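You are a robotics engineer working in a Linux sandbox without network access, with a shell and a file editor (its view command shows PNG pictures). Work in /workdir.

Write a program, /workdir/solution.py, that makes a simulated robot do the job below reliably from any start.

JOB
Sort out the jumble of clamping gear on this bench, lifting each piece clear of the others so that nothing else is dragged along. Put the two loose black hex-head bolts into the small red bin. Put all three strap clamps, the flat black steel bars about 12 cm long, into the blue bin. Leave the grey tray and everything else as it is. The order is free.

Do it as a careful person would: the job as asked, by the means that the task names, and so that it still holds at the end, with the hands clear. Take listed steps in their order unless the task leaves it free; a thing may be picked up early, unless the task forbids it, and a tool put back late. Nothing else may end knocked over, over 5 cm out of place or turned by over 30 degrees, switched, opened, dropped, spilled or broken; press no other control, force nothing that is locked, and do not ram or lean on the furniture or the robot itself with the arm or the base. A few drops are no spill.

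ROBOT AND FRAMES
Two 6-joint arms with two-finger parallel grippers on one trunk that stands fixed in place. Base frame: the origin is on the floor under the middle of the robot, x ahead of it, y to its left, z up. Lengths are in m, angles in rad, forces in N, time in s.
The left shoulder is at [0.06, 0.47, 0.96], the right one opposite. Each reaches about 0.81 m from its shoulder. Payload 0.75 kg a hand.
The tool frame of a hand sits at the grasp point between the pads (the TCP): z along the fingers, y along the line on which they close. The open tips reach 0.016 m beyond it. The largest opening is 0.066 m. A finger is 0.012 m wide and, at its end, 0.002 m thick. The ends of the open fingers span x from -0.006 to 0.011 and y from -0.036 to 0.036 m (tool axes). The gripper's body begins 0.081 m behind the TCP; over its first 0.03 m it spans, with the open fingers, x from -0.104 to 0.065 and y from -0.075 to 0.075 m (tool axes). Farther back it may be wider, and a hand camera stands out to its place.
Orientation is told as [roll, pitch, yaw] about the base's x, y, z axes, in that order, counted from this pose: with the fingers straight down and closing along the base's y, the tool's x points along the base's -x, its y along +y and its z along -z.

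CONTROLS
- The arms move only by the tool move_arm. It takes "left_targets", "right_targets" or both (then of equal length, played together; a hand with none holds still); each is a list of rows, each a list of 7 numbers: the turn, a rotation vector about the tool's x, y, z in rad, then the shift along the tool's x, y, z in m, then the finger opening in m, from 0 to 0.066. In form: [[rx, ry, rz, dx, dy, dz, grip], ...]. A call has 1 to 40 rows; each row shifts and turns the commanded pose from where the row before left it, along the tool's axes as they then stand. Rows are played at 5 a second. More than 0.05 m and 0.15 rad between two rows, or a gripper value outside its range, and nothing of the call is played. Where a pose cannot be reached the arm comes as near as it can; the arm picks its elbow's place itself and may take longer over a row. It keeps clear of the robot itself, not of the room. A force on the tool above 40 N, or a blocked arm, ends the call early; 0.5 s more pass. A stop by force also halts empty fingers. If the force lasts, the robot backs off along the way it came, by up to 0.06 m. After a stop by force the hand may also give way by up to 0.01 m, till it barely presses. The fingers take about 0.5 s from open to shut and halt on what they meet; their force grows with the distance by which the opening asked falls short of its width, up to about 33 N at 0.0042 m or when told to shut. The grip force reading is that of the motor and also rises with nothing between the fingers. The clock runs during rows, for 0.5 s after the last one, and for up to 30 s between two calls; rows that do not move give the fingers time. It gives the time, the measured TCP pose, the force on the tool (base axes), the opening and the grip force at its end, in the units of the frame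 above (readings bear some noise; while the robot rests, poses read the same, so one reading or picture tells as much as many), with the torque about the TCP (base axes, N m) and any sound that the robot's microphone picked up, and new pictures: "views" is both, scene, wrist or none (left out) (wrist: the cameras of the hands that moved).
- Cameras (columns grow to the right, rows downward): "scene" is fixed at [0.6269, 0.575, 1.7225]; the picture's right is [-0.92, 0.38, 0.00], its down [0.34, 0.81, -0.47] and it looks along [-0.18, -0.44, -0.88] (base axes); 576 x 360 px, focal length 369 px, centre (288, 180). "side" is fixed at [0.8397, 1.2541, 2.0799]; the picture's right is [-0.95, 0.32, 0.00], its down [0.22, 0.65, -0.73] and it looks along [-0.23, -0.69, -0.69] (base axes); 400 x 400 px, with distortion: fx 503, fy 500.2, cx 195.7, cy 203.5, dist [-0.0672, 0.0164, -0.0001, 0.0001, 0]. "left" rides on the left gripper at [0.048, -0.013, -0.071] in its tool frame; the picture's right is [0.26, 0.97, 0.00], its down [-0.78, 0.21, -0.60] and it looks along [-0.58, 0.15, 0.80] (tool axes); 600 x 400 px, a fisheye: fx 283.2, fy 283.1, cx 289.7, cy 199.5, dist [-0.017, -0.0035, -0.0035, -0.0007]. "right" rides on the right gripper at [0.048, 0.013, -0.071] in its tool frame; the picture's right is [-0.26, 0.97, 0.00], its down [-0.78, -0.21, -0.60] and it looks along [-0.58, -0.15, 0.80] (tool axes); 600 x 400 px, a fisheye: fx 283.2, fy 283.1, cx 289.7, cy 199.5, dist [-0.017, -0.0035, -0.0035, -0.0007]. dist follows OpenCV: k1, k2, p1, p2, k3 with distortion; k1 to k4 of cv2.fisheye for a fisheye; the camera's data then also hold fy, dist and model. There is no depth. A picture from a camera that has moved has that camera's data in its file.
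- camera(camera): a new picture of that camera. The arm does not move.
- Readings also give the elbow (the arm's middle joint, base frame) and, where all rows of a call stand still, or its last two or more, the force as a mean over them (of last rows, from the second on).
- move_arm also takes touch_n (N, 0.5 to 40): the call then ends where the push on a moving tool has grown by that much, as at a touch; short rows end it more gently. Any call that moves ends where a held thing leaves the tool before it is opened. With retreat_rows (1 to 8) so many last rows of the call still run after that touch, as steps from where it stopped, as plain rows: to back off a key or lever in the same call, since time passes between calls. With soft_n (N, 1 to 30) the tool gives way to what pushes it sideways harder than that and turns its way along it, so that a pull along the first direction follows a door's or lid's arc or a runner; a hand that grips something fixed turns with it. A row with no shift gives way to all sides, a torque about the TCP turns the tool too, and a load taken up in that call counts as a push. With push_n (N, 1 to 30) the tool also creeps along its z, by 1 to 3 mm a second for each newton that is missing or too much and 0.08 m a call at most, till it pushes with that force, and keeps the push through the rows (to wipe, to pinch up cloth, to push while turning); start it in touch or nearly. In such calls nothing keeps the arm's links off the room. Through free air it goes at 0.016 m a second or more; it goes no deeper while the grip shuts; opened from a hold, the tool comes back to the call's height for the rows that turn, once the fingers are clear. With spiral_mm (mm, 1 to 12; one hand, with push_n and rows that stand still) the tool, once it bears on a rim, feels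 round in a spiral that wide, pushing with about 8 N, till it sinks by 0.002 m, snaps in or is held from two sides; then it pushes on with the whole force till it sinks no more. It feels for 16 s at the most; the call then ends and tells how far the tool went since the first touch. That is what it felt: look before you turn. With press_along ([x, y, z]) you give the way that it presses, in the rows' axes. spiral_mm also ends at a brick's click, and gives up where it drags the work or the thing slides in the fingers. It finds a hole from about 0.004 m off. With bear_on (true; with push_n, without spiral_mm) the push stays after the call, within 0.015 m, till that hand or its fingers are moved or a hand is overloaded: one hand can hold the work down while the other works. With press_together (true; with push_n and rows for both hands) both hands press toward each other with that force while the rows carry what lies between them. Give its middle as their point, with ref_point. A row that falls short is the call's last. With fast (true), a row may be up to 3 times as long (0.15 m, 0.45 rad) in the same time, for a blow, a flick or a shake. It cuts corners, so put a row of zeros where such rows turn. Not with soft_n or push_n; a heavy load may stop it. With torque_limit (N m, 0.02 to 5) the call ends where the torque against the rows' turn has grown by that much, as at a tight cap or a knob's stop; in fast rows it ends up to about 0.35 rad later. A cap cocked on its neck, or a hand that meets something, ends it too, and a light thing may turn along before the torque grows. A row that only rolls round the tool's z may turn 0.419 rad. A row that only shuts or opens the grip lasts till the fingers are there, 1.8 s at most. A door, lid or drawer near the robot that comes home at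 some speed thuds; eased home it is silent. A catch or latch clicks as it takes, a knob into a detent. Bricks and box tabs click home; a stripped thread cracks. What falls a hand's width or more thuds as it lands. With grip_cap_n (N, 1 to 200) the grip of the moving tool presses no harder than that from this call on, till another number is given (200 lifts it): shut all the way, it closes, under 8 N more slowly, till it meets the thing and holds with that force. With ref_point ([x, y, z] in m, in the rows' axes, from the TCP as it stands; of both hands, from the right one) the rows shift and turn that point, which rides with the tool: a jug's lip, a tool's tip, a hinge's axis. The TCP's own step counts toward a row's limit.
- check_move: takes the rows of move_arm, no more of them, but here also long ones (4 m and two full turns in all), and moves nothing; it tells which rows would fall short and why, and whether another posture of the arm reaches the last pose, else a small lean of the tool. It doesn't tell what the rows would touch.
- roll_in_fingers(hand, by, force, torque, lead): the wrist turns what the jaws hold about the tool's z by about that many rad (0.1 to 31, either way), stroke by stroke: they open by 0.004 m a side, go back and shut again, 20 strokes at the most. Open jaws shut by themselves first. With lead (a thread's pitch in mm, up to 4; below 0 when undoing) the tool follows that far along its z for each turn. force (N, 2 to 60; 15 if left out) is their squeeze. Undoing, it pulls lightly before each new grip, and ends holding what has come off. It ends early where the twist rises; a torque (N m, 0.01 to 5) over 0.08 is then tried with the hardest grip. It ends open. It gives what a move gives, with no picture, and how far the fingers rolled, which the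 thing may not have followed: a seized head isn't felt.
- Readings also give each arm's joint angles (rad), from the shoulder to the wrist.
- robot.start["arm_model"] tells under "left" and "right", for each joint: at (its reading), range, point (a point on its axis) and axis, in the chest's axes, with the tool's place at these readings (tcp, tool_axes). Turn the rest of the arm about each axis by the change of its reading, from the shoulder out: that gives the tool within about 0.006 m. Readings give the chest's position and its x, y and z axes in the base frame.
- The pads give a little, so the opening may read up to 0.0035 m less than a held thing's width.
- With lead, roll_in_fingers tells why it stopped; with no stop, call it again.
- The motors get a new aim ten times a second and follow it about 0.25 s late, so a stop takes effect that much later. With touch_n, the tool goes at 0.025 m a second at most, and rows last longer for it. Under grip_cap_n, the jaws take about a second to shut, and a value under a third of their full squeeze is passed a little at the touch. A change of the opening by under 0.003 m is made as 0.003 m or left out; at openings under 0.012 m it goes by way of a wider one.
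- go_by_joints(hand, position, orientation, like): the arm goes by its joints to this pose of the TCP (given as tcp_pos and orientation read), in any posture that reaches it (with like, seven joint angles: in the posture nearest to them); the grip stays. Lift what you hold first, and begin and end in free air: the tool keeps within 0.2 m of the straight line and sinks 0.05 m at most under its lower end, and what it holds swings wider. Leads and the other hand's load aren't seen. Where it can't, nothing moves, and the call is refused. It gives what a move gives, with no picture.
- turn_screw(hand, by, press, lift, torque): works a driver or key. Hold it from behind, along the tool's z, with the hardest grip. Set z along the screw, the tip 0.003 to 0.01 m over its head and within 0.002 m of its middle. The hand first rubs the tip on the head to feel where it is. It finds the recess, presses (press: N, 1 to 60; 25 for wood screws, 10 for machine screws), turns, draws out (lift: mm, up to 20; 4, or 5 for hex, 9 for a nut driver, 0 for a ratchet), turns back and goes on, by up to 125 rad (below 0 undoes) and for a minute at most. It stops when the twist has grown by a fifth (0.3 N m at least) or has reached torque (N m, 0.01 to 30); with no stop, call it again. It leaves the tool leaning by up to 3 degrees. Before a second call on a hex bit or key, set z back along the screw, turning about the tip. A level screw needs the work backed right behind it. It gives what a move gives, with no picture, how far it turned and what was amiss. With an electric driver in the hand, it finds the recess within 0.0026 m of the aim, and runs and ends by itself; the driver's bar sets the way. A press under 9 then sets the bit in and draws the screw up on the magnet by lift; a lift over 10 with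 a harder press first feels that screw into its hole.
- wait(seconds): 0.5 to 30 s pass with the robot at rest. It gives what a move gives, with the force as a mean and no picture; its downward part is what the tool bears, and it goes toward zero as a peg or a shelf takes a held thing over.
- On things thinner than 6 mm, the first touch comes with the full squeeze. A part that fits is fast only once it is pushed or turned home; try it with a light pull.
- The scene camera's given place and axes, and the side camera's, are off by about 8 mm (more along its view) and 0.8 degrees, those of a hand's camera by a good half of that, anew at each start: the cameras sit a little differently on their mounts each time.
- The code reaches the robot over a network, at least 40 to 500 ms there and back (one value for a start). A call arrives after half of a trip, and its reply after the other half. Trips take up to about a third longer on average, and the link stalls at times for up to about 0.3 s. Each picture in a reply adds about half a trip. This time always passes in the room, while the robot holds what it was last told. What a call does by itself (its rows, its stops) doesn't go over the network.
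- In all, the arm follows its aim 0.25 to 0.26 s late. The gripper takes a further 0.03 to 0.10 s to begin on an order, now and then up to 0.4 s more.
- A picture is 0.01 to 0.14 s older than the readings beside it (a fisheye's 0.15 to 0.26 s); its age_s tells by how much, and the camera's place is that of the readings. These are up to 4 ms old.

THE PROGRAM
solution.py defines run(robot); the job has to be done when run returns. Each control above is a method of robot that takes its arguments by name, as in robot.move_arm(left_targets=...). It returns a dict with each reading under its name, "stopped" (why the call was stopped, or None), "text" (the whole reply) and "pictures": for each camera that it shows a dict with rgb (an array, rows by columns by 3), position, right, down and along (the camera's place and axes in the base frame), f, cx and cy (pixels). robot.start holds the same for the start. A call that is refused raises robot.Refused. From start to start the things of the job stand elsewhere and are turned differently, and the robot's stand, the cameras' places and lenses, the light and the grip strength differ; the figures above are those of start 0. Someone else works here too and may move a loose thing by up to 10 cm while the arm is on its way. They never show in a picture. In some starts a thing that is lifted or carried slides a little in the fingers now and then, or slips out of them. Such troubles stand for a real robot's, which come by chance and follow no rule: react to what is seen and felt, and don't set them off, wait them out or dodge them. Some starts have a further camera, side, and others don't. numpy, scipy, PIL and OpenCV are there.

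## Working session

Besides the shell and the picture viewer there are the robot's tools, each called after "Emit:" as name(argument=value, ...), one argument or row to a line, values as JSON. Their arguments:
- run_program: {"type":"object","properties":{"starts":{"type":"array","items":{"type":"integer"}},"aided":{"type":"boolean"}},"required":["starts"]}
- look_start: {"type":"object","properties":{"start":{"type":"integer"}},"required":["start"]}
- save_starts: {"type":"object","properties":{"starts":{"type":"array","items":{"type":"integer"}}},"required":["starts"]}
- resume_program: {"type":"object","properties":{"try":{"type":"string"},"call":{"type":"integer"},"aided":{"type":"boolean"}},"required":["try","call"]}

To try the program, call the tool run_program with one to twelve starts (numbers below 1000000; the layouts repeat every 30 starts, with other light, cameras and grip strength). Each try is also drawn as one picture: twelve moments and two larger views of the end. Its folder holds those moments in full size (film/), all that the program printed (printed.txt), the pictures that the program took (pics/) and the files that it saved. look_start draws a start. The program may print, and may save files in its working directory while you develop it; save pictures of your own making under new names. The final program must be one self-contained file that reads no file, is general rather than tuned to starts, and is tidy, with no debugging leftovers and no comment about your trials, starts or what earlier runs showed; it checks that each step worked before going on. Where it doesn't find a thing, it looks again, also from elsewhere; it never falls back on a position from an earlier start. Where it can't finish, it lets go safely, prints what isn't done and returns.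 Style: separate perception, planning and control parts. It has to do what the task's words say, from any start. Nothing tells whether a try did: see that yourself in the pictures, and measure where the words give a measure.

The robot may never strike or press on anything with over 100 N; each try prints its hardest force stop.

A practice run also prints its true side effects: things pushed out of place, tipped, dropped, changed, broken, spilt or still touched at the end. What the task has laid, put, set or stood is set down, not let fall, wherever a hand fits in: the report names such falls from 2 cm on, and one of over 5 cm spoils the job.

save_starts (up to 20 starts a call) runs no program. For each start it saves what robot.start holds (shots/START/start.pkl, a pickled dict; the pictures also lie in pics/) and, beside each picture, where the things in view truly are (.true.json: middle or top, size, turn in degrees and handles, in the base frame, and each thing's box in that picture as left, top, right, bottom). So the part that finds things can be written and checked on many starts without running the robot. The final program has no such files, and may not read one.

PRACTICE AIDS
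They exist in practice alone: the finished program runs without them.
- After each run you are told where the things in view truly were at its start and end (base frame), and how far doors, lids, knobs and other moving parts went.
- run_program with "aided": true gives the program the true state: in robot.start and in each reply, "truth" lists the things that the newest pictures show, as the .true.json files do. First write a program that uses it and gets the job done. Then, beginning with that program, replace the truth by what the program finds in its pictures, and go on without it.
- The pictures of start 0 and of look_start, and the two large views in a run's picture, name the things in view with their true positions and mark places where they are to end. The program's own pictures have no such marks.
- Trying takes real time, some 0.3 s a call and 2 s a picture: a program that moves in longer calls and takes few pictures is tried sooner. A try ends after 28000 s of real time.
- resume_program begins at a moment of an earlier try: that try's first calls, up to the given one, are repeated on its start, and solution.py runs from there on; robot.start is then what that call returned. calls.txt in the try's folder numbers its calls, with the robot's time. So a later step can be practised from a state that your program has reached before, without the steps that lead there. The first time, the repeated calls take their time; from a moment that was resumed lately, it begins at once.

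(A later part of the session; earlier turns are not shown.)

Emit:
run_program(
  starts=[229,230,231,232,233,234],
)

```text
start 229: the program ran to its end; ended at 356 s after 134 calls; force stops 0; side effects: none; picture: runs/042_start229/film.png
truly, at the start (base frame, m): long hex bolt middle [0.425, -0.085, 0.791], turned -120.0 degrees; reject bin middle [0.39, -0.237, 0.806], turned 170.0 degrees; long hex bolt middle [0.488, -0.08, 0.791], turned -70.0 degrees; strap clamp middle [0.474, 0.097, 0.799], turned 180.0 degrees; parts bin middle [0.681, 0.21, 0.812], turned 166.0 degrees; strap clamp middle [0.425, 0.024, 0.799], turned -90.0 degrees; strap clamp middle [0.488, 0.024, 0.799], turned -90.0 degrees; first bench front tapping arm lower bar middle [0.343, 0.0, 1.335], turned to -0.0 degrees (shut 9.0, open -56.0); empty tap holder middle [0.445, 0.39, 0.813], turned 180.0 degrees; report tray middle [0.455, -0.01, 0.793], turned -90.0 degrees; first bench front tapping arm gas spring rod middle [0.504, -0.016, 1.283], turned to -0.0 degrees (shut -80.0, open 80.0); first bench front tapping arm elbow middle [0.559, -0.105, 1.24], turned to -0.0 degrees (shut -64.0, open 236.0); first bench front tapping arm housing middle [0.707, 0.145, 1.095], turned to 0.0 degrees (shut -110.0, open 110.0); first bench front tapping arm gas spring middle [0.413, 0.029, 1.385], slid to -0.0 (shut -0.12, open 0.12); first bench front tapping arm upper bar middle [0.347, -0.001, 1.431], turned to -0.0 degrees (shut -61.0, open 14.0); empty tap holder middle [0.04, 0.148, 1.273], turned 180.0 degrees
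truly, at the end (base frame, m): long hex bolt middle [0.388, -0.253, 0.792], turned -22.0 degrees; reject bin middle [0.39, -0.236, 0.806], turned 170.0 degrees; long hex bolt middle [0.397, -0.21, 0.79], turned -28.0 degrees; strap clamp middle [0.702, 0.269, 0.799], turned 166.0 degrees; parts bin middle [0.681, 0.21, 0.812], turned 166.0 degrees; strap clamp middle [0.678, 0.186, 0.799], turned -34.0 degrees; strap clamp middle [0.692, 0.225, 0.799], turned -31.0 degrees; empty tap holder middle [0.445, 0.39, 0.813], turned 180.0 degrees; setting block middle [0.675, -0.34, 0.802], turned -132.0 degrees; first bench rear tapping arm housing middle [0.67, -0.57, 1.095], turned to 0.0 degrees (shut -110.0, open 110.0); shop rag middle [0.667, -0.209, 0.789], its own corners [[0.706, -0.14, 0.787], [0.62, -0.193, 0.777], [0.695, -0.281, 0.777], [0.611, -0.198, 0.777]], 40% lying open; first bench front tapping arm housing middle [0.707, 0.145, 1.095], turned to 0.0 degrees (shut -110.0, open 110.0); first bench rear tapping arm power switch middle [0.767, -0.45, 1.19], turned to 0.0 degrees (shut 0.0, open 90.0); adjustable wrench middle [0.787, -0.177, 0.784], turned -140.0 degrees; first bench front tapping arm power switch middle [0.783, 0.28, 1.19], turned to 0.0 degrees (shut 0.0, open 90.0); report tray middle [0.455, -0.01, 0.793], turned -90.0 degrees
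truly, parts that move: first bench front tapping arm lower bar turns from 9 (shut) to -56 (open) degrees: -0 at the start, -0 to -0 on the way, -0 at the end; first bench front tapping arm gas spring rod turns from -80 (shut) to 80 (open) degrees: -0 at the start, -0 to -0 on the way, -0 at the end; first bench front tapping arm elbow turns from -64 (shut) to 236 (open) degrees: -0 at the start, -0 to -0 on the way, -0 at the end; first bench front tapping arm housing turns from -110 (shut) to 110 (open) degrees: 0 at the start, 0 to 0 on the way, 0 at the end; first bench front tapping arm gas spring slides from -120 (shut) to 120 (open) mm: -0 at the start, -0 to -0 on the way, -0 at the end; first bench front tapping arm upper bar turns from -61 (shut) to 14 (open) degrees: -0 at the start, -0 to -0 on the way, -0 at the end; first bench rear tapping arm housing turns from -110 (shut) to 110 (open) degrees: 0 at the start, 0 to 0 on the way, 0 at the end; first bench right drawer slides from 0 (shut) to 380 (open) mm: 0 at the start, 0 to 0 on the way, 0 at the end

start 230: the program ran to its end; ended at 339 s after 153 calls; force stops 0; side effects: none; picture: runs/042_start230/film.png
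truly, at the start (base frame, m): long hex bolt middle [0.425, -0.085, 0.791], turned -120.0 degrees; reject bin middle [0.417, -0.258, 0.806], turned 19.0 degrees; long hex bolt middle [0.488, -0.08, 0.791], turned -70.0 degrees; strap clamp middle [0.474, 0.097, 0.799], turned 180.0 degrees; parts bin middle [0.588, 0.293, 0.812], turned -3.0 degrees; strap clamp middle [0.425, 0.024, 0.799], turned -90.0 degrees; strap clamp middle [0.488, 0.024, 0.799], turned -90.0 degrees; report tray middle [0.455, -0.01, 0.793], turned -90.0 degrees; first bench front tapping arm elbow middle [0.559, -0.105, 1.24], turned to -0.0 degrees (shut -64.0, open 236.0); first bench front tapping arm gas spring rod middle [0.504, -0.016, 1.283], turned to -0.0 degrees (shut -80.0, open 80.0); first bench front tapping arm lower bar middle [0.343, 0.0, 1.335], turned to -0.0 degrees (shut 9.0, open -56.0); empty tap holder middle [0.445, 0.39, 0.813], turned 180.0 degrees; empty tap holder middle [0.04, 0.149, 1.273], turned -180.0 degrees; first bench front tapping arm gas spring middle [0.413, 0.029, 1.385], slid to -0.0 (shut -0.12, open 0.12); first bench front tapping arm housing middle [0.707, 0.145, 1.095], turned to 0.0 degrees (shut -110.0, open 110.0); first bench front tapping arm chuck middle [0.04, 0.149, 1.31], turned to -0.0 degrees (shut 0.0, open 360.0)
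truly, at the end (base frame, m): long hex bolt middle [0.421, -0.274, 0.791], turned -150.0 degrees; reject bin middle [0.417, -0.258, 0.806], turned 19.0 degrees; long hex bolt middle [0.41, -0.239, 0.791], turned 0.0 degrees; strap clamp middle [0.63, 0.321, 0.799], turned -91.0 degrees; parts bin middle [0.588, 0.293, 0.812], turned -3.0 degrees; strap clamp middle [0.548, 0.293, 0.799], turned -93.0 degrees; strap clamp middle [0.586, 0.267, 0.799], turned -88.0 degrees; empty tap holder middle [0.445, 0.39, 0.813], turned 180.0 degrees; setting block middle [0.675, -0.34, 0.802], turned -132.0 degrees; first bench rear tapping arm housing middle [0.67, -0.57, 1.095], turned to 0.0 degrees (shut -110.0, open 110.0); shop rag middle [0.667, -0.209, 0.789], its own corners [[0.706, -0.14, 0.787], [0.62, -0.192, 0.777], [0.695, -0.28, 0.777], [0.611, -0.197, 0.777]], 40% lying open; first bench front tapping arm housing middle [0.707, 0.145, 1.095], turned to 0.0 degrees (shut -110.0, open 110.0); first bench rear tapping arm power switch middle [0.768, -0.449, 1.19], turned to 0.0 degrees (shut 0.0, open 90.0); adjustable wrench middle [0.787, -0.177, 0.784], turned -140.0 degrees; first bench front tapping arm power switch middle [0.783, 0.28, 1.19], turned to 0.0 degrees (shut 0.0, open 90.0); report tray middle [0.456, -0.009, 0.793], turned -90.0 degrees
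truly, parts that move: first bench front tapping arm elbow turns from -64 (shut) to 236 (open) degrees: -0 at the start, -0 to -0 on the way, -0 at the end; first bench front tapping arm gas spring rod turns from -80 (shut) to 80 (open) degrees: -0 at the start, -0 to -0 on the way, -0 at the end; first bench front tapping arm lower bar turns from 9 (shut) to -56 (open) degrees: -0 at the start, -0 to -0 on the way, -0 at the end; first bench front tapping arm gas spring slides from -120 (shut) to 120 (open) mm: -0 at the start, -0 to -0 on the way, -0 at the end; first bench front tapping arm housing turns from -110 (shut) to 110 (open) degrees: 0 at the start, 0 to 0 on the way, 0 at the end; first bench front tapping arm chuck turns from 0 (shut) to 360 (open) degrees: -0 at the start, -0 to -0 on the way, -0 at the end; first bench rear tapping arm housing turns from -110 (shut) to 110 (open) degrees: 0 at the start, 0 to 0 on the way, 0 at the end; first bench left drawer slides from 0 (shut) to 380 (open) mm: 0 at the start, 0 to 0 on the way, 0 at the end
Setback: the strap clamp slipped out

start 231: the program ran to its end; ended at 329 s after 147 calls; force stops 0; side effects: none; picture: runs/042_start231/film.png
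truly, at the start (base frame, m): long hex bolt middle [0.425, -0.085, 0.791], turned -120.0 degrees; reject bin middle [0.399, -0.297, 0.806], turned -148.0 degrees; long hex bolt middle [0.488, -0.08, 0.791], turned -70.0 degrees; strap clamp middle [0.474, 0.097, 0.799], turned 180.0 degrees; parts bin middle [0.597, 0.337, 0.812], turned 87.0 degrees; strap clamp middle [0.425, 0.024, 0.799], turned -90.0 degrees; strap clamp middle [0.488, 0.024, 0.799], turned -90.0 degrees; empty tap holder middle [0.445, 0.39, 0.813], turned 180.0 degrees; first bench front tapping arm lower bar middle [0.343, 0.0, 1.335], turned to -0.0 degrees (shut 9.0, open -56.0); first bench front tapping arm gas spring rod middle [0.504, -0.016, 1.283], turned to -0.0 degrees (shut -80.0, open 80.0); first bench front tapping arm housing middle [0.707, 0.145, 1.095], turned to 0.0 degrees (shut -110.0, open 110.0); first bench front tapping arm elbow middle [0.559, -0.105, 1.24], turned to -0.0 degrees (shut -64.0, open 236.0); first bench front tapping arm gas spring middle [0.413, 0.029, 1.385], slid to -0.0 (shut -0.12, open 0.12); first bench front tapping arm upper bar middle [0.347, -0.001, 1.431], turned to -0.0 degrees (shut -61.0, open 14.0); report tray middle [0.455, -0.01, 0.793], turned -90.0 degrees; empty tap holder middle [0.04, 0.148, 1.273], turned 180.0 degrees
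truly, at the end (base frame, m): long hex bolt middle [0.416, -0.316, 0.791], turned -140.0 degrees; reject bin middle [0.399, -0.297, 0.806], turned -148.0 degrees; long hex bolt middle [0.389, -0.273, 0.792], turned -127.0 degrees; strap clamp middle [0.538, 0.337, 0.799], turned -73.0 degrees; parts bin middle [0.597, 0.337, 0.812], turned 87.0 degrees; strap clamp middle [0.579, 0.333, 0.799], turned -85.0 degrees; strap clamp middle [0.618, 0.33, 0.799], turned -85.0 degrees; empty tap holder middle [0.445, 0.39, 0.813], turned 180.0 degrees; setting block middle [0.675, -0.34, 0.802], turned -132.0 degrees; first bench rear tapping arm housing middle [0.67, -0.57, 1.095], turned to 0.0 degrees (shut -110.0, open 110.0); shop rag middle [0.667, -0.209, 0.789], its own corners [[0.706, -0.14, 0.787], [0.62, -0.193, 0.777], [0.695, -0.281, 0.777], [0.611, -0.198, 0.777]], 40% lying open; first bench right drawer middle [0.5, -0.216, 0.602], slid to 0.0 (shut 0.0, open 0.38); first bench front tapping arm housing middle [0.707, 0.145, 1.095], turned to 0.0 degrees (shut -110.0, open 110.0); first bench left drawer middle [0.5, 0.216, 0.602], slid to 0.0 (shut 0.0, open 0.38); first bench rear tapping arm power switch middle [0.767, -0.45, 1.19], turned to 0.0 degrees (shut 0.0, open 90.0); adjustable wrench middle [0.787, -0.177, 0.784], turned -140.0 degrees
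truly, parts that move: first bench front tapping arm lower bar turns from 9 (shut) to -56 (open) degrees: -0 at the start, -0 to -0 on the way, -0 at the end; first bench front tapping arm gas spring rod turns from -80 (shut) to 80 (open) degrees: -0 at the start, -0 to -0 on the way, -0 at the end; first bench front tapping arm housing turns from -110 (shut) to 110 (open) degrees: 0 at the start, 0 to 0 on the way, 0 at the end; first bench front tapping arm elbow turns from -64 (shut) to 236 (open) degrees: -0 at the start, -0 to -0 on the way, -0 at the end; first bench front tapping arm gas spring slides from -120 (shut) to 120 (open) mm: -0 at the start, -0 to -0 on the way, -0 at the end; first bench front tapping arm upper bar turns from -61 (shut) to 14 (open) degrees: -0 at the start, -0 to -0 on the way, -0 at the end; first bench rear tapping arm housing turns from -110 (shut) to 110 (open) degrees: 0 at the start, 0 to 0 on the way, 0 at the end; first bench right drawer slides from 0 (shut) to 380 (open) mm: 0 at the start, 0 to 0 on the way, 0 at the end
Setback: the bolt slipped out

start 232: the program ran to its end; ended at 336 s after 137 calls; force stops 0; side effects: none; picture: runs/042_start232/film.png
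truly, at the start (base frame, m): long hex bolt middle [0.375, -0.035, 0.791], turned -120.0 degrees; reject bin middle [0.369, -0.274, 0.806], turned -133.0 degrees; long hex bolt middle [0.438, -0.03, 0.791], turned -70.0 degrees; strap clamp middle [0.424, 0.147, 0.799], turned 180.0 degrees; parts bin middle [0.601, 0.325, 0.812], turned -32.0 degrees; strap clamp middle [0.375, 0.074, 0.799], turned -90.0 degrees; strap clamp middle [0.438, 0.074, 0.799], turned -90.0 degrees; first bench front tapping arm elbow middle [0.509, -0.055, 1.24], turned to -0.0 degrees (shut -64.0, open 236.0); report tray middle [0.405, 0.04, 0.793], turned -90.0 degrees; first bench front tapping arm housing middle [0.657, 0.195, 1.095], turned to 0.0 degrees (shut -110.0, open 110.0); first bench front tapping arm gas spring rod middle [0.454, 0.034, 1.283], turned to -0.0 degrees (shut -80.0, open 80.0); empty tap holder middle [0.395, 0.44, 0.813], turned 180.0 degrees; first bench front tapping arm lower bar middle [0.293, 0.05, 1.335], turned to -0.0 degrees (shut 9.0, open -56.0); shop rag middle [0.617, -0.159, 0.789], its own corners [[0.656, -0.09, 0.787], [0.57, -0.142, 0.777], [0.645, -0.23, 0.777], [0.561, -0.147, 0.777]], 40% lying open; first bench front tapping arm gas spring middle [0.363, 0.079, 1.385], slid to -0.0 (shut -0.12, open 0.12); shop rag middle [0.617, 0.049, 0.787], its own corners [[0.665, 0.082, 0.777], [0.585, 0.039, 0.777], [0.52, 0.01, 0.777], [0.692, 0.0, 0.777]], 49% lying open
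truly, at the end (base frame, m): long hex bolt middle [0.351, -0.256, 0.792], turned -133.0 degrees; reject bin middle [0.369, -0.274, 0.806], turned -133.0 degrees; long hex bolt middle [0.382, -0.28, 0.792], turned -111.0 degrees; strap clamp middle [0.597, 0.304, 0.799], turned -43.0 degrees; parts bin middle [0.601, 0.325, 0.812], turned -32.0 degrees; strap clamp middle [0.576, 0.267, 0.799], turned -53.0 degrees; strap clamp middle [0.617, 0.341, 0.799], turned -32.0 degrees; empty tap holder middle [0.395, 0.44, 0.813], turned 180.0 degrees; setting block middle [0.625, -0.29, 0.802], turned -132.0 degrees; first bench rear tapping arm housing middle [0.62, -0.52, 1.095], turned to 0.0 degrees (shut -110.0, open 110.0); shop rag middle [0.617, -0.159, 0.789], its own corners [[0.656, -0.09, 0.787], [0.57, -0.142, 0.777], [0.645, -0.23, 0.777], [0.561, -0.147, 0.777]], 40% lying open; first bench front tapping arm housing middle [0.657, 0.195, 1.095], turned to 0.0 degrees (shut -110.0, open 110.0); first bench left drawer middle [0.45, 0.266, 0.602], slid to 0.0 (shut 0.0, open 0.38); first bench front tapping arm power switch middle [0.733, 0.33, 1.19], turned to 0.0 degrees (shut 0.0, open 90.0); first bench right drawer middle [0.45, -0.166, 0.602], slid to 0.0 (shut 0.0, open 0.38); adjustable wrench middle [0.737, -0.127, 0.784], turned -140.0 degrees
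truly, parts that move: first bench front tapping arm elbow turns from -64 (shut) to 236 (open) degrees: -0 at the start, -0 to -0 on the way, -0 at the end; first bench front tapping arm housing turns from -110 (shut) to 110 (open) degrees: 0 at the start, 0 to 0 on the way, 0 at the end; first bench front tapping arm gas spring rod turns from -80 (shut) to 80 (open) degrees: -0 at the start, -0 to -0 on the way, -0 at the end; first bench front tapping arm lower bar turns from 9 (shut) to -56 (open) degrees: -0 at the start, -0 to -0 on the way, -0 at the end; first bench front tapping arm gas spring slides from -120 (shut) to 120 (open) mm: -0 at the start, -0 to -0 on the way, -0 at the end; first bench rear tapping arm housing turns from -110 (shut) to 110 (open) degrees: 0 at the start, 0 to 0 on the way, 0 at the end; first bench left drawer slides from 0 (shut) to 380 (open) mm: 0 at the start, 0 to 0 on the way, 0 at the end; first bench rear tapping arm power switch turns from 0 (shut) to 90 (open) degrees: 0 at the start, 0 to 0 on the way, 0 at the end

start 233: the program ran to its end; ended at 465 s after 169 calls; force stops 0; side effects: report tray was to be left alone; picture: runs/042_start233/film.png
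truly, at the start (base frame, m): long hex bolt middle [0.425, -0.135, 0.791], turned -120.0 degrees; reject bin middle [0.418, -0.419, 0.806], turned 126.0 degrees; long hex bolt middle [0.488, -0.13, 0.791], turned -70.0 degrees; strap clamp middle [0.474, 0.047, 0.799], turned 180.0 degrees; parts bin middle [0.655, 0.259, 0.812], turned 2.0 degrees; strap clamp middle [0.425, -0.026, 0.799], turned -90.0 degrees; strap clamp middle [0.488, -0.026, 0.799], turned -90.0 degrees; report tray middle [0.455, -0.06, 0.793], turned -90.0 degrees; first bench front tapping arm lower bar middle [0.343, -0.05, 1.335], turned to -0.0 degrees (shut 9.0, open -56.0); first bench front tapping arm elbow middle [0.559, -0.155, 1.24], turned to -0.0 degrees (shut -64.0, open 236.0); first bench front tapping arm gas spring rod middle [0.504, -0.066, 1.283], turned to -0.0 degrees (shut -80.0, open 80.0); empty tap holder middle [0.445, 0.34, 0.813], turned 180.0 degrees; empty tap holder middle [0.04, 0.099, 1.273], turned -180.0 degrees; first bench front tapping arm gas spring middle [0.413, -0.021, 1.385], slid to -0.0 (shut -0.12, open 0.12); first bench front tapping arm housing middle [0.707, 0.095, 1.095], turned to 0.0 degrees (shut -110.0, open 110.0); first bench front tapping arm chuck middle [0.04, 0.099, 1.31], turned to -0.0 degrees (shut 0.0, open 360.0)
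truly, at the end (base frame, m): long hex bolt middle [0.4, -0.434, 0.792], turned -75.0 degrees; reject bin middle [0.415, -0.422, 0.806], turned 125.0 degrees; long hex bolt middle [0.435, -0.41, 0.792], turned -74.0 degrees; strap clamp middle [0.649, 0.201, 0.799], turned -165.0 degrees; parts bin middle [0.652, 0.257, 0.812], turned 5.0 degrees; strap clamp middle [0.618, 0.279, 0.799], turned -76.0 degrees; strap clamp middle [0.657, 0.289, 0.799], turned -86.0 degrees; empty tap holder middle [0.445, 0.34, 0.813], turned 180.0 degrees; setting block middle [0.675, -0.39, 0.802], turned -132.0 degrees; shop rag middle [0.667, -0.259, 0.789], its own corners [[0.706, -0.19, 0.787], [0.62, -0.242, 0.777], [0.695, -0.33, 0.777], [0.611, -0.247, 0.777]], 40% lying open; first bench rear tapping arm housing middle [0.67, -0.62, 1.095], turned to 0.0 degrees (shut -110.0, open 110.0); report tray middle [0.462, -0.107, 0.793], turned -93.0 degrees; adjustable wrench middle [0.787, -0.227, 0.784], turned -140.0 degrees; first bench rear tapping arm power switch middle [0.768, -0.499, 1.19], turned to 0.0 degrees (shut 0.0, open 90.0); first bench front tapping arm elbow middle [0.559, -0.155, 1.24], turned to -0.0 degrees (shut -64.0, open 236.0); first bench front tapping arm housing middle [0.707, 0.095, 1.095], turned to 0.0 degrees (shut -110.0, open 110.0)
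truly, parts that move: first bench front tapping arm lower bar turns from 9 (shut) to -56 (open) degrees: -0 at the start, -0 to -0 on the way, -0 at the end; first bench front tapping arm elbow turns from -64 (shut) to 236 (open) degrees: -0 at the start, -0 to -0 on the way, -0 at the end; first bench front tapping arm gas spring rod turns from -80 (shut) to 80 (open) degrees: -0 at the start, -0 to -0 on the way, -0 at the end; first bench front tapping arm gas spring slides from -120 (shut) to 120 (open) mm: -0 at the start, -0 to -0 on the way, -0 at the end; first bench front tapping arm housing turns from -110 (shut) to 110 (open) degrees: 0 at the start, 0 to 0 on the way, 0 at the end; first bench front tapping arm chuck turns from 0 (shut) to 360 (open) degrees: -0 at the start, -0 to -0 on the way, -0 at the end; first bench rear tapping arm housing turns from -110 (shut) to 110 (open) degrees: 0 at the start, 0 to 0 on the way, 0 at the end; first bench right drawer slides from 0 (shut) to 380 (open) mm: 0 at the start, 0 to 0 on the way, 0 at the end
Setback: the strap clamp is not where it was seen before
Setback: the strap clamp is not where it was seen before
Setback: the strap clamp is not where it was seen before
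Setback: the bolt is not where it was seen before

start 234: the program ran to its end; ended at 304 s after 130 calls; force stops 0; side effects: none; picture: runs/042_start234/film.png
truly, at the start (base frame, m): long hex bolt middle [0.375, -0.085, 0.791], turned -120.0 degrees; reject bin middle [0.417, -0.23, 0.806], turned 176.0 degrees; long hex bolt middle [0.438, -0.08, 0.791], turned -70.0 degrees; strap clamp middle [0.424, 0.097, 0.799], turned 180.0 degrees; parts bin middle [0.6, 0.316, 0.812], turned 44.0 degrees; strap clamp middle [0.375, 0.024, 0.799], turned -90.0 degrees; strap clamp middle [0.438, 0.024, 0.799], turned -90.0 degrees; first bench front tapping arm lower bar middle [0.293, 0.0, 1.335], turned to -0.0 degrees (shut 9.0, open -56.0); report tray middle [0.405, -0.01, 0.793], turned -90.0 degrees; first bench front tapping arm gas spring rod middle [0.454, -0.016, 1.283], turned to -0.0 degrees (shut -80.0, open 80.0); first bench front tapping arm elbow middle [0.509, -0.105, 1.24], turned to -0.0 degrees (shut -64.0, open 236.0); first bench front tapping arm gas spring middle [0.363, 0.029, 1.385], slid to -0.0 (shut -0.12, open 0.12); empty tap holder middle [-0.01, 0.149, 1.273], turned -180.0 degrees; first bench front tapping arm chuck middle [-0.01, 0.149, 1.31], turned to -0.0 degrees (shut 0.0, open 360.0); first bench front tapping arm upper bar middle [0.297, -0.001, 1.431], turned to -0.0 degrees (shut -61.0, open 14.0); first bench front tapping arm housing middle [0.657, 0.145, 1.095], turned to 0.0 degrees (shut -110.0, open 110.0)
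truly, at the end (base frame, m): long hex bolt middle [0.422, -0.202, 0.792], turned -163.0 degrees; reject bin middle [0.417, -0.23, 0.806], turned 176.0 degrees; long hex bolt middle [0.417, -0.246, 0.79], turned -19.0 degrees; strap clamp middle [0.616, 0.301, 0.799], turned -115.0 degrees; parts bin middle [0.6, 0.316, 0.812], turned 44.0 degrees; strap clamp middle [0.551, 0.362, 0.799], turned -116.0 degrees; strap clamp middle [0.583, 0.334, 0.799], turned -118.0 degrees; empty tap holder middle [0.395, 0.39, 0.813], turned 180.0 degrees; setting block middle [0.625, -0.34, 0.802], turned -132.0 degrees; shop rag middle [0.617, -0.209, 0.789], its own corners [[0.656, -0.14, 0.787], [0.57, -0.192, 0.777], [0.645, -0.28, 0.777], [0.561, -0.197, 0.777]], 40% lying open; first bench rear tapping arm housing middle [0.62, -0.57, 1.095], turned to 0.0 degrees (shut -110.0, open 110.0); adjustable wrench middle [0.737, -0.177, 0.784], turned -140.0 degrees; first bench front tapping arm housing middle [0.657, 0.145, 1.095], turned to 0.0 degrees (shut -110.0, open 110.0); report tray middle [0.405, -0.01, 0.793], turned -90.0 degrees; first bench rear tapping arm power switch middle [0.718, -0.449, 1.19], turned to 0.0 degrees (shut 0.0, open 90.0); first bench front tapping arm power switch middle [0.733, 0.28, 1.19], turned to 0.0 degrees (shut 0.0, open 90.0)
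truly, parts that move: first bench front tapping arm lower bar turns from 9 (shut) to -56 (open) degrees: -0 at the start, -0 to -0 on the way, -0 at the end; first bench front tapping arm gas spring rod turns from -80 (shut) to 80 (open) degrees: -0 at the start, -0 to -0 on the way, -0 at the end; first bench front tapping arm elbow turns from -64 (shut) to 236 (open) degrees: -0 at the start, -0 to -0 on the way, -0 at the end; first bench front tapping arm gas spring slides from -120 (shut) to 120 (open) mm: -0 at the start, -0 to -0 on the way, -0 at the end; first bench front tapping arm chuck turns from 0 (shut) to 360 (open) degrees: -0 at the start, -0 to -0 on the way, -0 at the end; first bench front tapping arm upper bar turns from -61 (shut) to 14 (open) degrees: -0 at the start, -0 to -0 on the way, -0 at the end; first bench front tapping arm housing turns from -110 (shut) to 110 (open) degrees: 0 at the start, 0 to 0 on the way, 0 at the end; first bench rear tapping arm housing turns from -110 (shut) to 110 (open) degrees: 0 at the start, 0 to 0 on the way, 0 at the end
```

View /workdir/runs/042_start233/film.png

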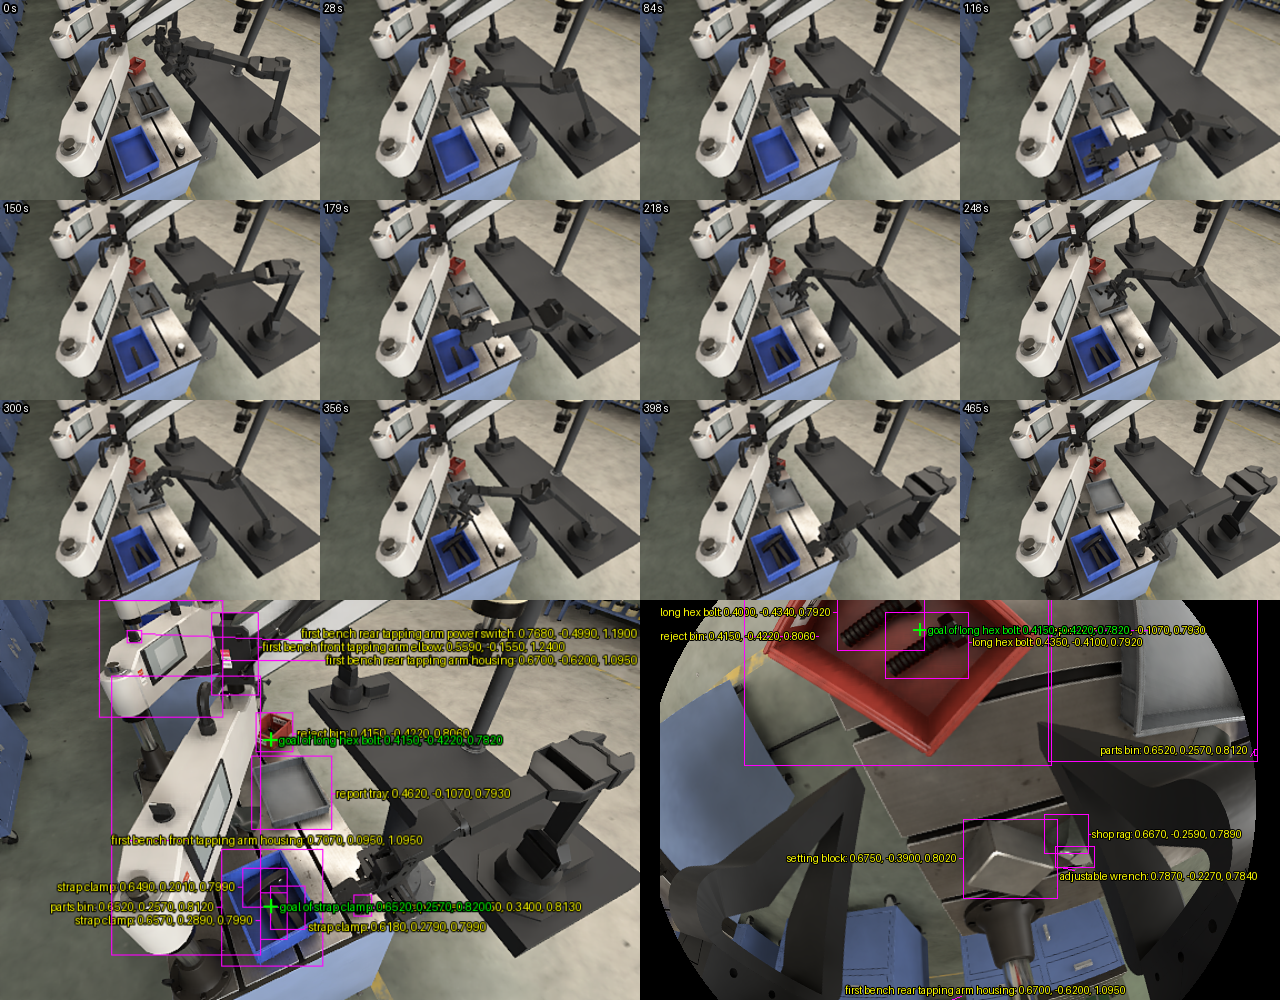

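```bash
cd /workdir; ls runs/042_start233 runs/042_start233/pics | head -150 | tr '\n' ' '; echo; cut -c1-150 runs/042_start233/calls.txt | head -120; cat dev/y6.py; cat dev/mont.py
```

```text
runs/042_start233: calls.txt film film.png pics printed.txt solution.py  runs/042_start233/pics: 000_left.json 000_left.png 000_right.json 000_right.png 000_scene.json 000_scene.png 000_side.json 000_side.png 004_left.json 004_left.png 008_left.json 008_left.png 013_left.json 013_left.png 015_left.json 015_left.png 020_left.json 020_left.png 023_left.json 023_left.png 026_left.json 026_left.png 039_left.json 039_left.png 046_left.json 046_left.png 048_left.json 048_left.png 053_left.json 053_left.png 056_left.json 056_left.png 058_left.json 058_left.png 061_left.json 061_left.png 072_left.json 072_left.png 075_left.json 075_left.png 077_left.json 077_left.png 091_left.json 091_left.png 092_scene.json 092_scene.png 093_side.json 093_side.png 094_left.json 094_left.png 095_right.json 095_right.png 098_left.json 098_left.png 100_left.json 100_left.png 102_left.json 102_left.png 116_left.json 116_left.png 117_scene.json 117_scene.png 118_side.json 118_side.png 119_left.json 119_left.png 120_right.json 120_right.png 122_left.json 122_left.png 125_left.json 125_left.png 129_left.json 129_left.png 132_left.json 132_left.png 134_left.json 134_left.png 144_left.json 144_left.png 145_scene.json 145_scene.png 146_side.json 146_side.png 147_left.json 147_left.png 148_right.json 148_right.png 153_right.json 153_right.png 155_right.json 155_right.png 157_right.json 157_right.png 162_right.json 162_right.png 164_right.json 164_right.png 166_right.json 166_right.png 177_right.json 177_right.png 179_right.json 179_right.png 181_right.json 181_right.png 185_right.json 185_right.png 187_right.json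 187_right.png 190_right.json 190_right.png 199_right.json 199_right.png 
1 16.2 s move_arm
2 20.9 s move_arm
3 21.3 s camera
4 27.5 s move_arm
5 27.9 s camera
6 67.0 s move_arm
7 75.6 s move_arm
8 76.2 s camera
9 78.7 s move_arm
10 79.0 s camera
11 83.6 s move_arm
12 85.3 s move_arm
13 88.0 s move_arm
14 88.4 s camera
15 95.5 s move_arm
16 95.9 s camera
17 103.0 s move_arm
18 103.4 s camera
19 107.5 s move_arm
20 110.0 s move_arm
21 111.6 s move_arm
22 113.1 s move_arm
23 114.6 s move_arm
24 115.9 s move_arm
25 117.4 s move_arm
26 120.5 s move_arm
27 122.6 s move_arm
28 123.0 s camera
29 141.1 s move_arm
30 150.0 s move_arm
31 157.9 s move_arm
32 158.3 s camera
33 160.8 s move_arm
34 161.2 s camera
35 163.9 s move_arm
36 165.6 s move_arm
37 168.7 s move_arm
38 169.1 s camera
39 178.9 s move_arm
40 179.3 s camera
41 185.1 s move_arm
42 185.6 s camera
43 190.9 s move_arm
44 191.2 s camera
45 195.5 s move_arm
46 197.4 s move_arm
47 198.9 s move_arm
48 200.4 s move_arm
49 201.9 s move_arm
50 203.3 s move_arm
51 204.8 s move_arm
52 207.3 s move_arm
53 209.1 s move_arm
54 209.4 s camera
55 217.8 s move_arm
56 218.1 s camera
57 220.5 s move_arm
58 221.0 s camera
59 223.3 s move_arm
60 229.6 s move_arm
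61 231.1 s move_arm
62 232.8 s move_arm
63 234.3 s move_arm
64 235.6 s move_arm
65 236.8 s move_arm
66 238.2 s move_arm
67 239.9 s move_arm
68 241.5 s move_arm
69 246.2 s move_arm
70 246.6 s camera
71 247.8 s camera
72 248.5 s camera
73 249.1 s camera
74 249.7 s camera
75 262.2 s move_arm
76 262.6 s camera
77 267.4 s move_arm
78 267.8 s camera
79 270.4 s move_arm
80 270.8 s camera
81 273.1 s move_arm
82 279.4 s move_arm
83 280.8 s move_arm
84 282.6 s move_arm
85 283.9 s move_arm
86 285.3 s move_arm
87 286.6 s move_arm
88 287.9 s move_arm
89 289.6 s move_arm
90 291.6 s move_arm
91 299.6 s move_arm
92 300.0 s camera
93 301.4 s camera
94 302.0 s camera
95 302.6 s camera
96 303.4 s camera
97 315.6 s move_arm
98 316.0 s camera
99 318.6 s move_arm
100 319.0 s camera
101 321.4 s move_arm
102 327.7 s move_arm
103 330.6 s move_arm
104 331.0 s camera
105 336.6 s move_arm
106 337.1 s camera
107 340.1 s move_arm
108 340.6 s camera
109 343.8 s move_arm
110 345.8 s move_arm
111 347.4 s move_arm
112 348.9 s move_arm
113 350.1 s move_arm
114 351.9 s move_arm
115 354.2 s move_arm
116 355.9 s move_arm
117 356.3 s camera
118 357.2 s camera
119 357.8 s camera
120 358.4 s camera
"""perception of a clean run's first looks, from its pics folder: y6.py run"""
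from tools import *
import sol,json,os
from PIL import Image
def where(p): return '%s %d'%(I(p[:3,3]),np.degrees(np.arctan2(p[1,0],p[0,0])))+('' if p[2,2]>.99 else ' z%s'%p[2,:3].round(2))
def first_looks(name,n=2,verbose=False):
    D='/workdir/runs/%s/pics/'%name
    def pic(f): p=json.load(open(D+f+'.json')); p['rgb']=np.array(Image.open(D+f+'.png').convert('RGB')); return p
    class R:
        class Refused(Exception): pass
        start=dict(start(int(name.split('start')[1])%30))
    R.start['pictures']={c:pic('000_'+c) for c in ('scene','side','left','right') if os.path.exists(D+'000_%s.png'%c)}
    for s in ('left','right'):
        p=View(R.start['pictures'][s]).pose@inverse(inverse(read_pose(start(0),s))@View(start(0)['pictures'][s]).pose)
        R.start[s+'_tcp_pos']=p[:3,3]; R.start[s+'_orientation']=Rotation.from_matrix(p[:3,:3]@FINGERS_DOWN).as_euler('xyz')
    job=Job(R()); job.find_fixtures(); W={w.hand.side:w for w in job.workers}
    nom={s:inverse(w.hand.reading)@View(R.start['pictures'][s]).pose for s,w in W.items()}
    def look(f,width=.066):
        s=f[4:]; w=W[s]; h=w.hand; p=pic(f); h.reading=View(p).pose@inverse(nom[s]); h.width=width; h.picture=lambda:p; w.look(); del h.picture; return w
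    fs=[f[:-4] for f in sorted(os.listdir(D)) if f.endswith('png') and f[:3]!='000']
    for f in fs[:n]: w=look(f)
    return job,w,look,fs
if __name__=='__main__':
    job,w,look,fs=first_looks(sys.argv[1]); sc=job.scene
    _c=Search.candidates
    def cand(s,*a):
        f=_c(s,*a); print('   cand','; '.join('%.2f %s'%(a,where(p)) for a,p in f[:6])); return f
    Search.candidates=cand
    views=list(sc.recent)
    sc.find_pieces(w.camera,spots_in(sc.tray,BOLT.step),.5,False); print([t.pose is not None and where(t.pose) for t in sc.pieces])
    for f,wd in zip(fs[2:4],(.066,.044)): look(f,wd); views.append(w.camera.view); print(f,[t.pose is not None and where(t.pose)+' %.2f'%sc.support(t,w.camera.view) for t in sc.clamps])
    ims=[draw(v,sc.known(),1.5) for v in views]; cv2.imwrite('/workdir/v/a228.png',np.vstack([np.hstack(ims[:2]),np.hstack(ims[2:])]))
import cv2, numpy as np, sys
def mont(files, cols, scale=1.0, out='v/m.png', labels=None):
    ims=[]
    for i,f in enumerate(files):
        im=cv2.imread(f) if isinstance(f,str) else f
        im=cv2.resize(im,None,fx=scale,fy=scale,interpolation=cv2.INTER_CUBIC if scale>1 else cv2.INTER_AREA)
        if labels: cv2.putText(im,str(labels[i]),(5,20),0,0.6,(0,255,255),2)
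        ims.append(im)
    h=max(i.shape[0] for i in ims); w=max(i.shape[1] for i in ims)
    rows=(len(ims)+cols-1)//cols
    M=np.zeros((rows*h,cols*w,3),np.uint8)
    for k,i in enumerate(ims):
        M[k//cols*h:k//cols*h+i.shape[0],k%cols*w:k%cols*w+i.shape[1]]=i
    cv2.imwrite(out,M)
```

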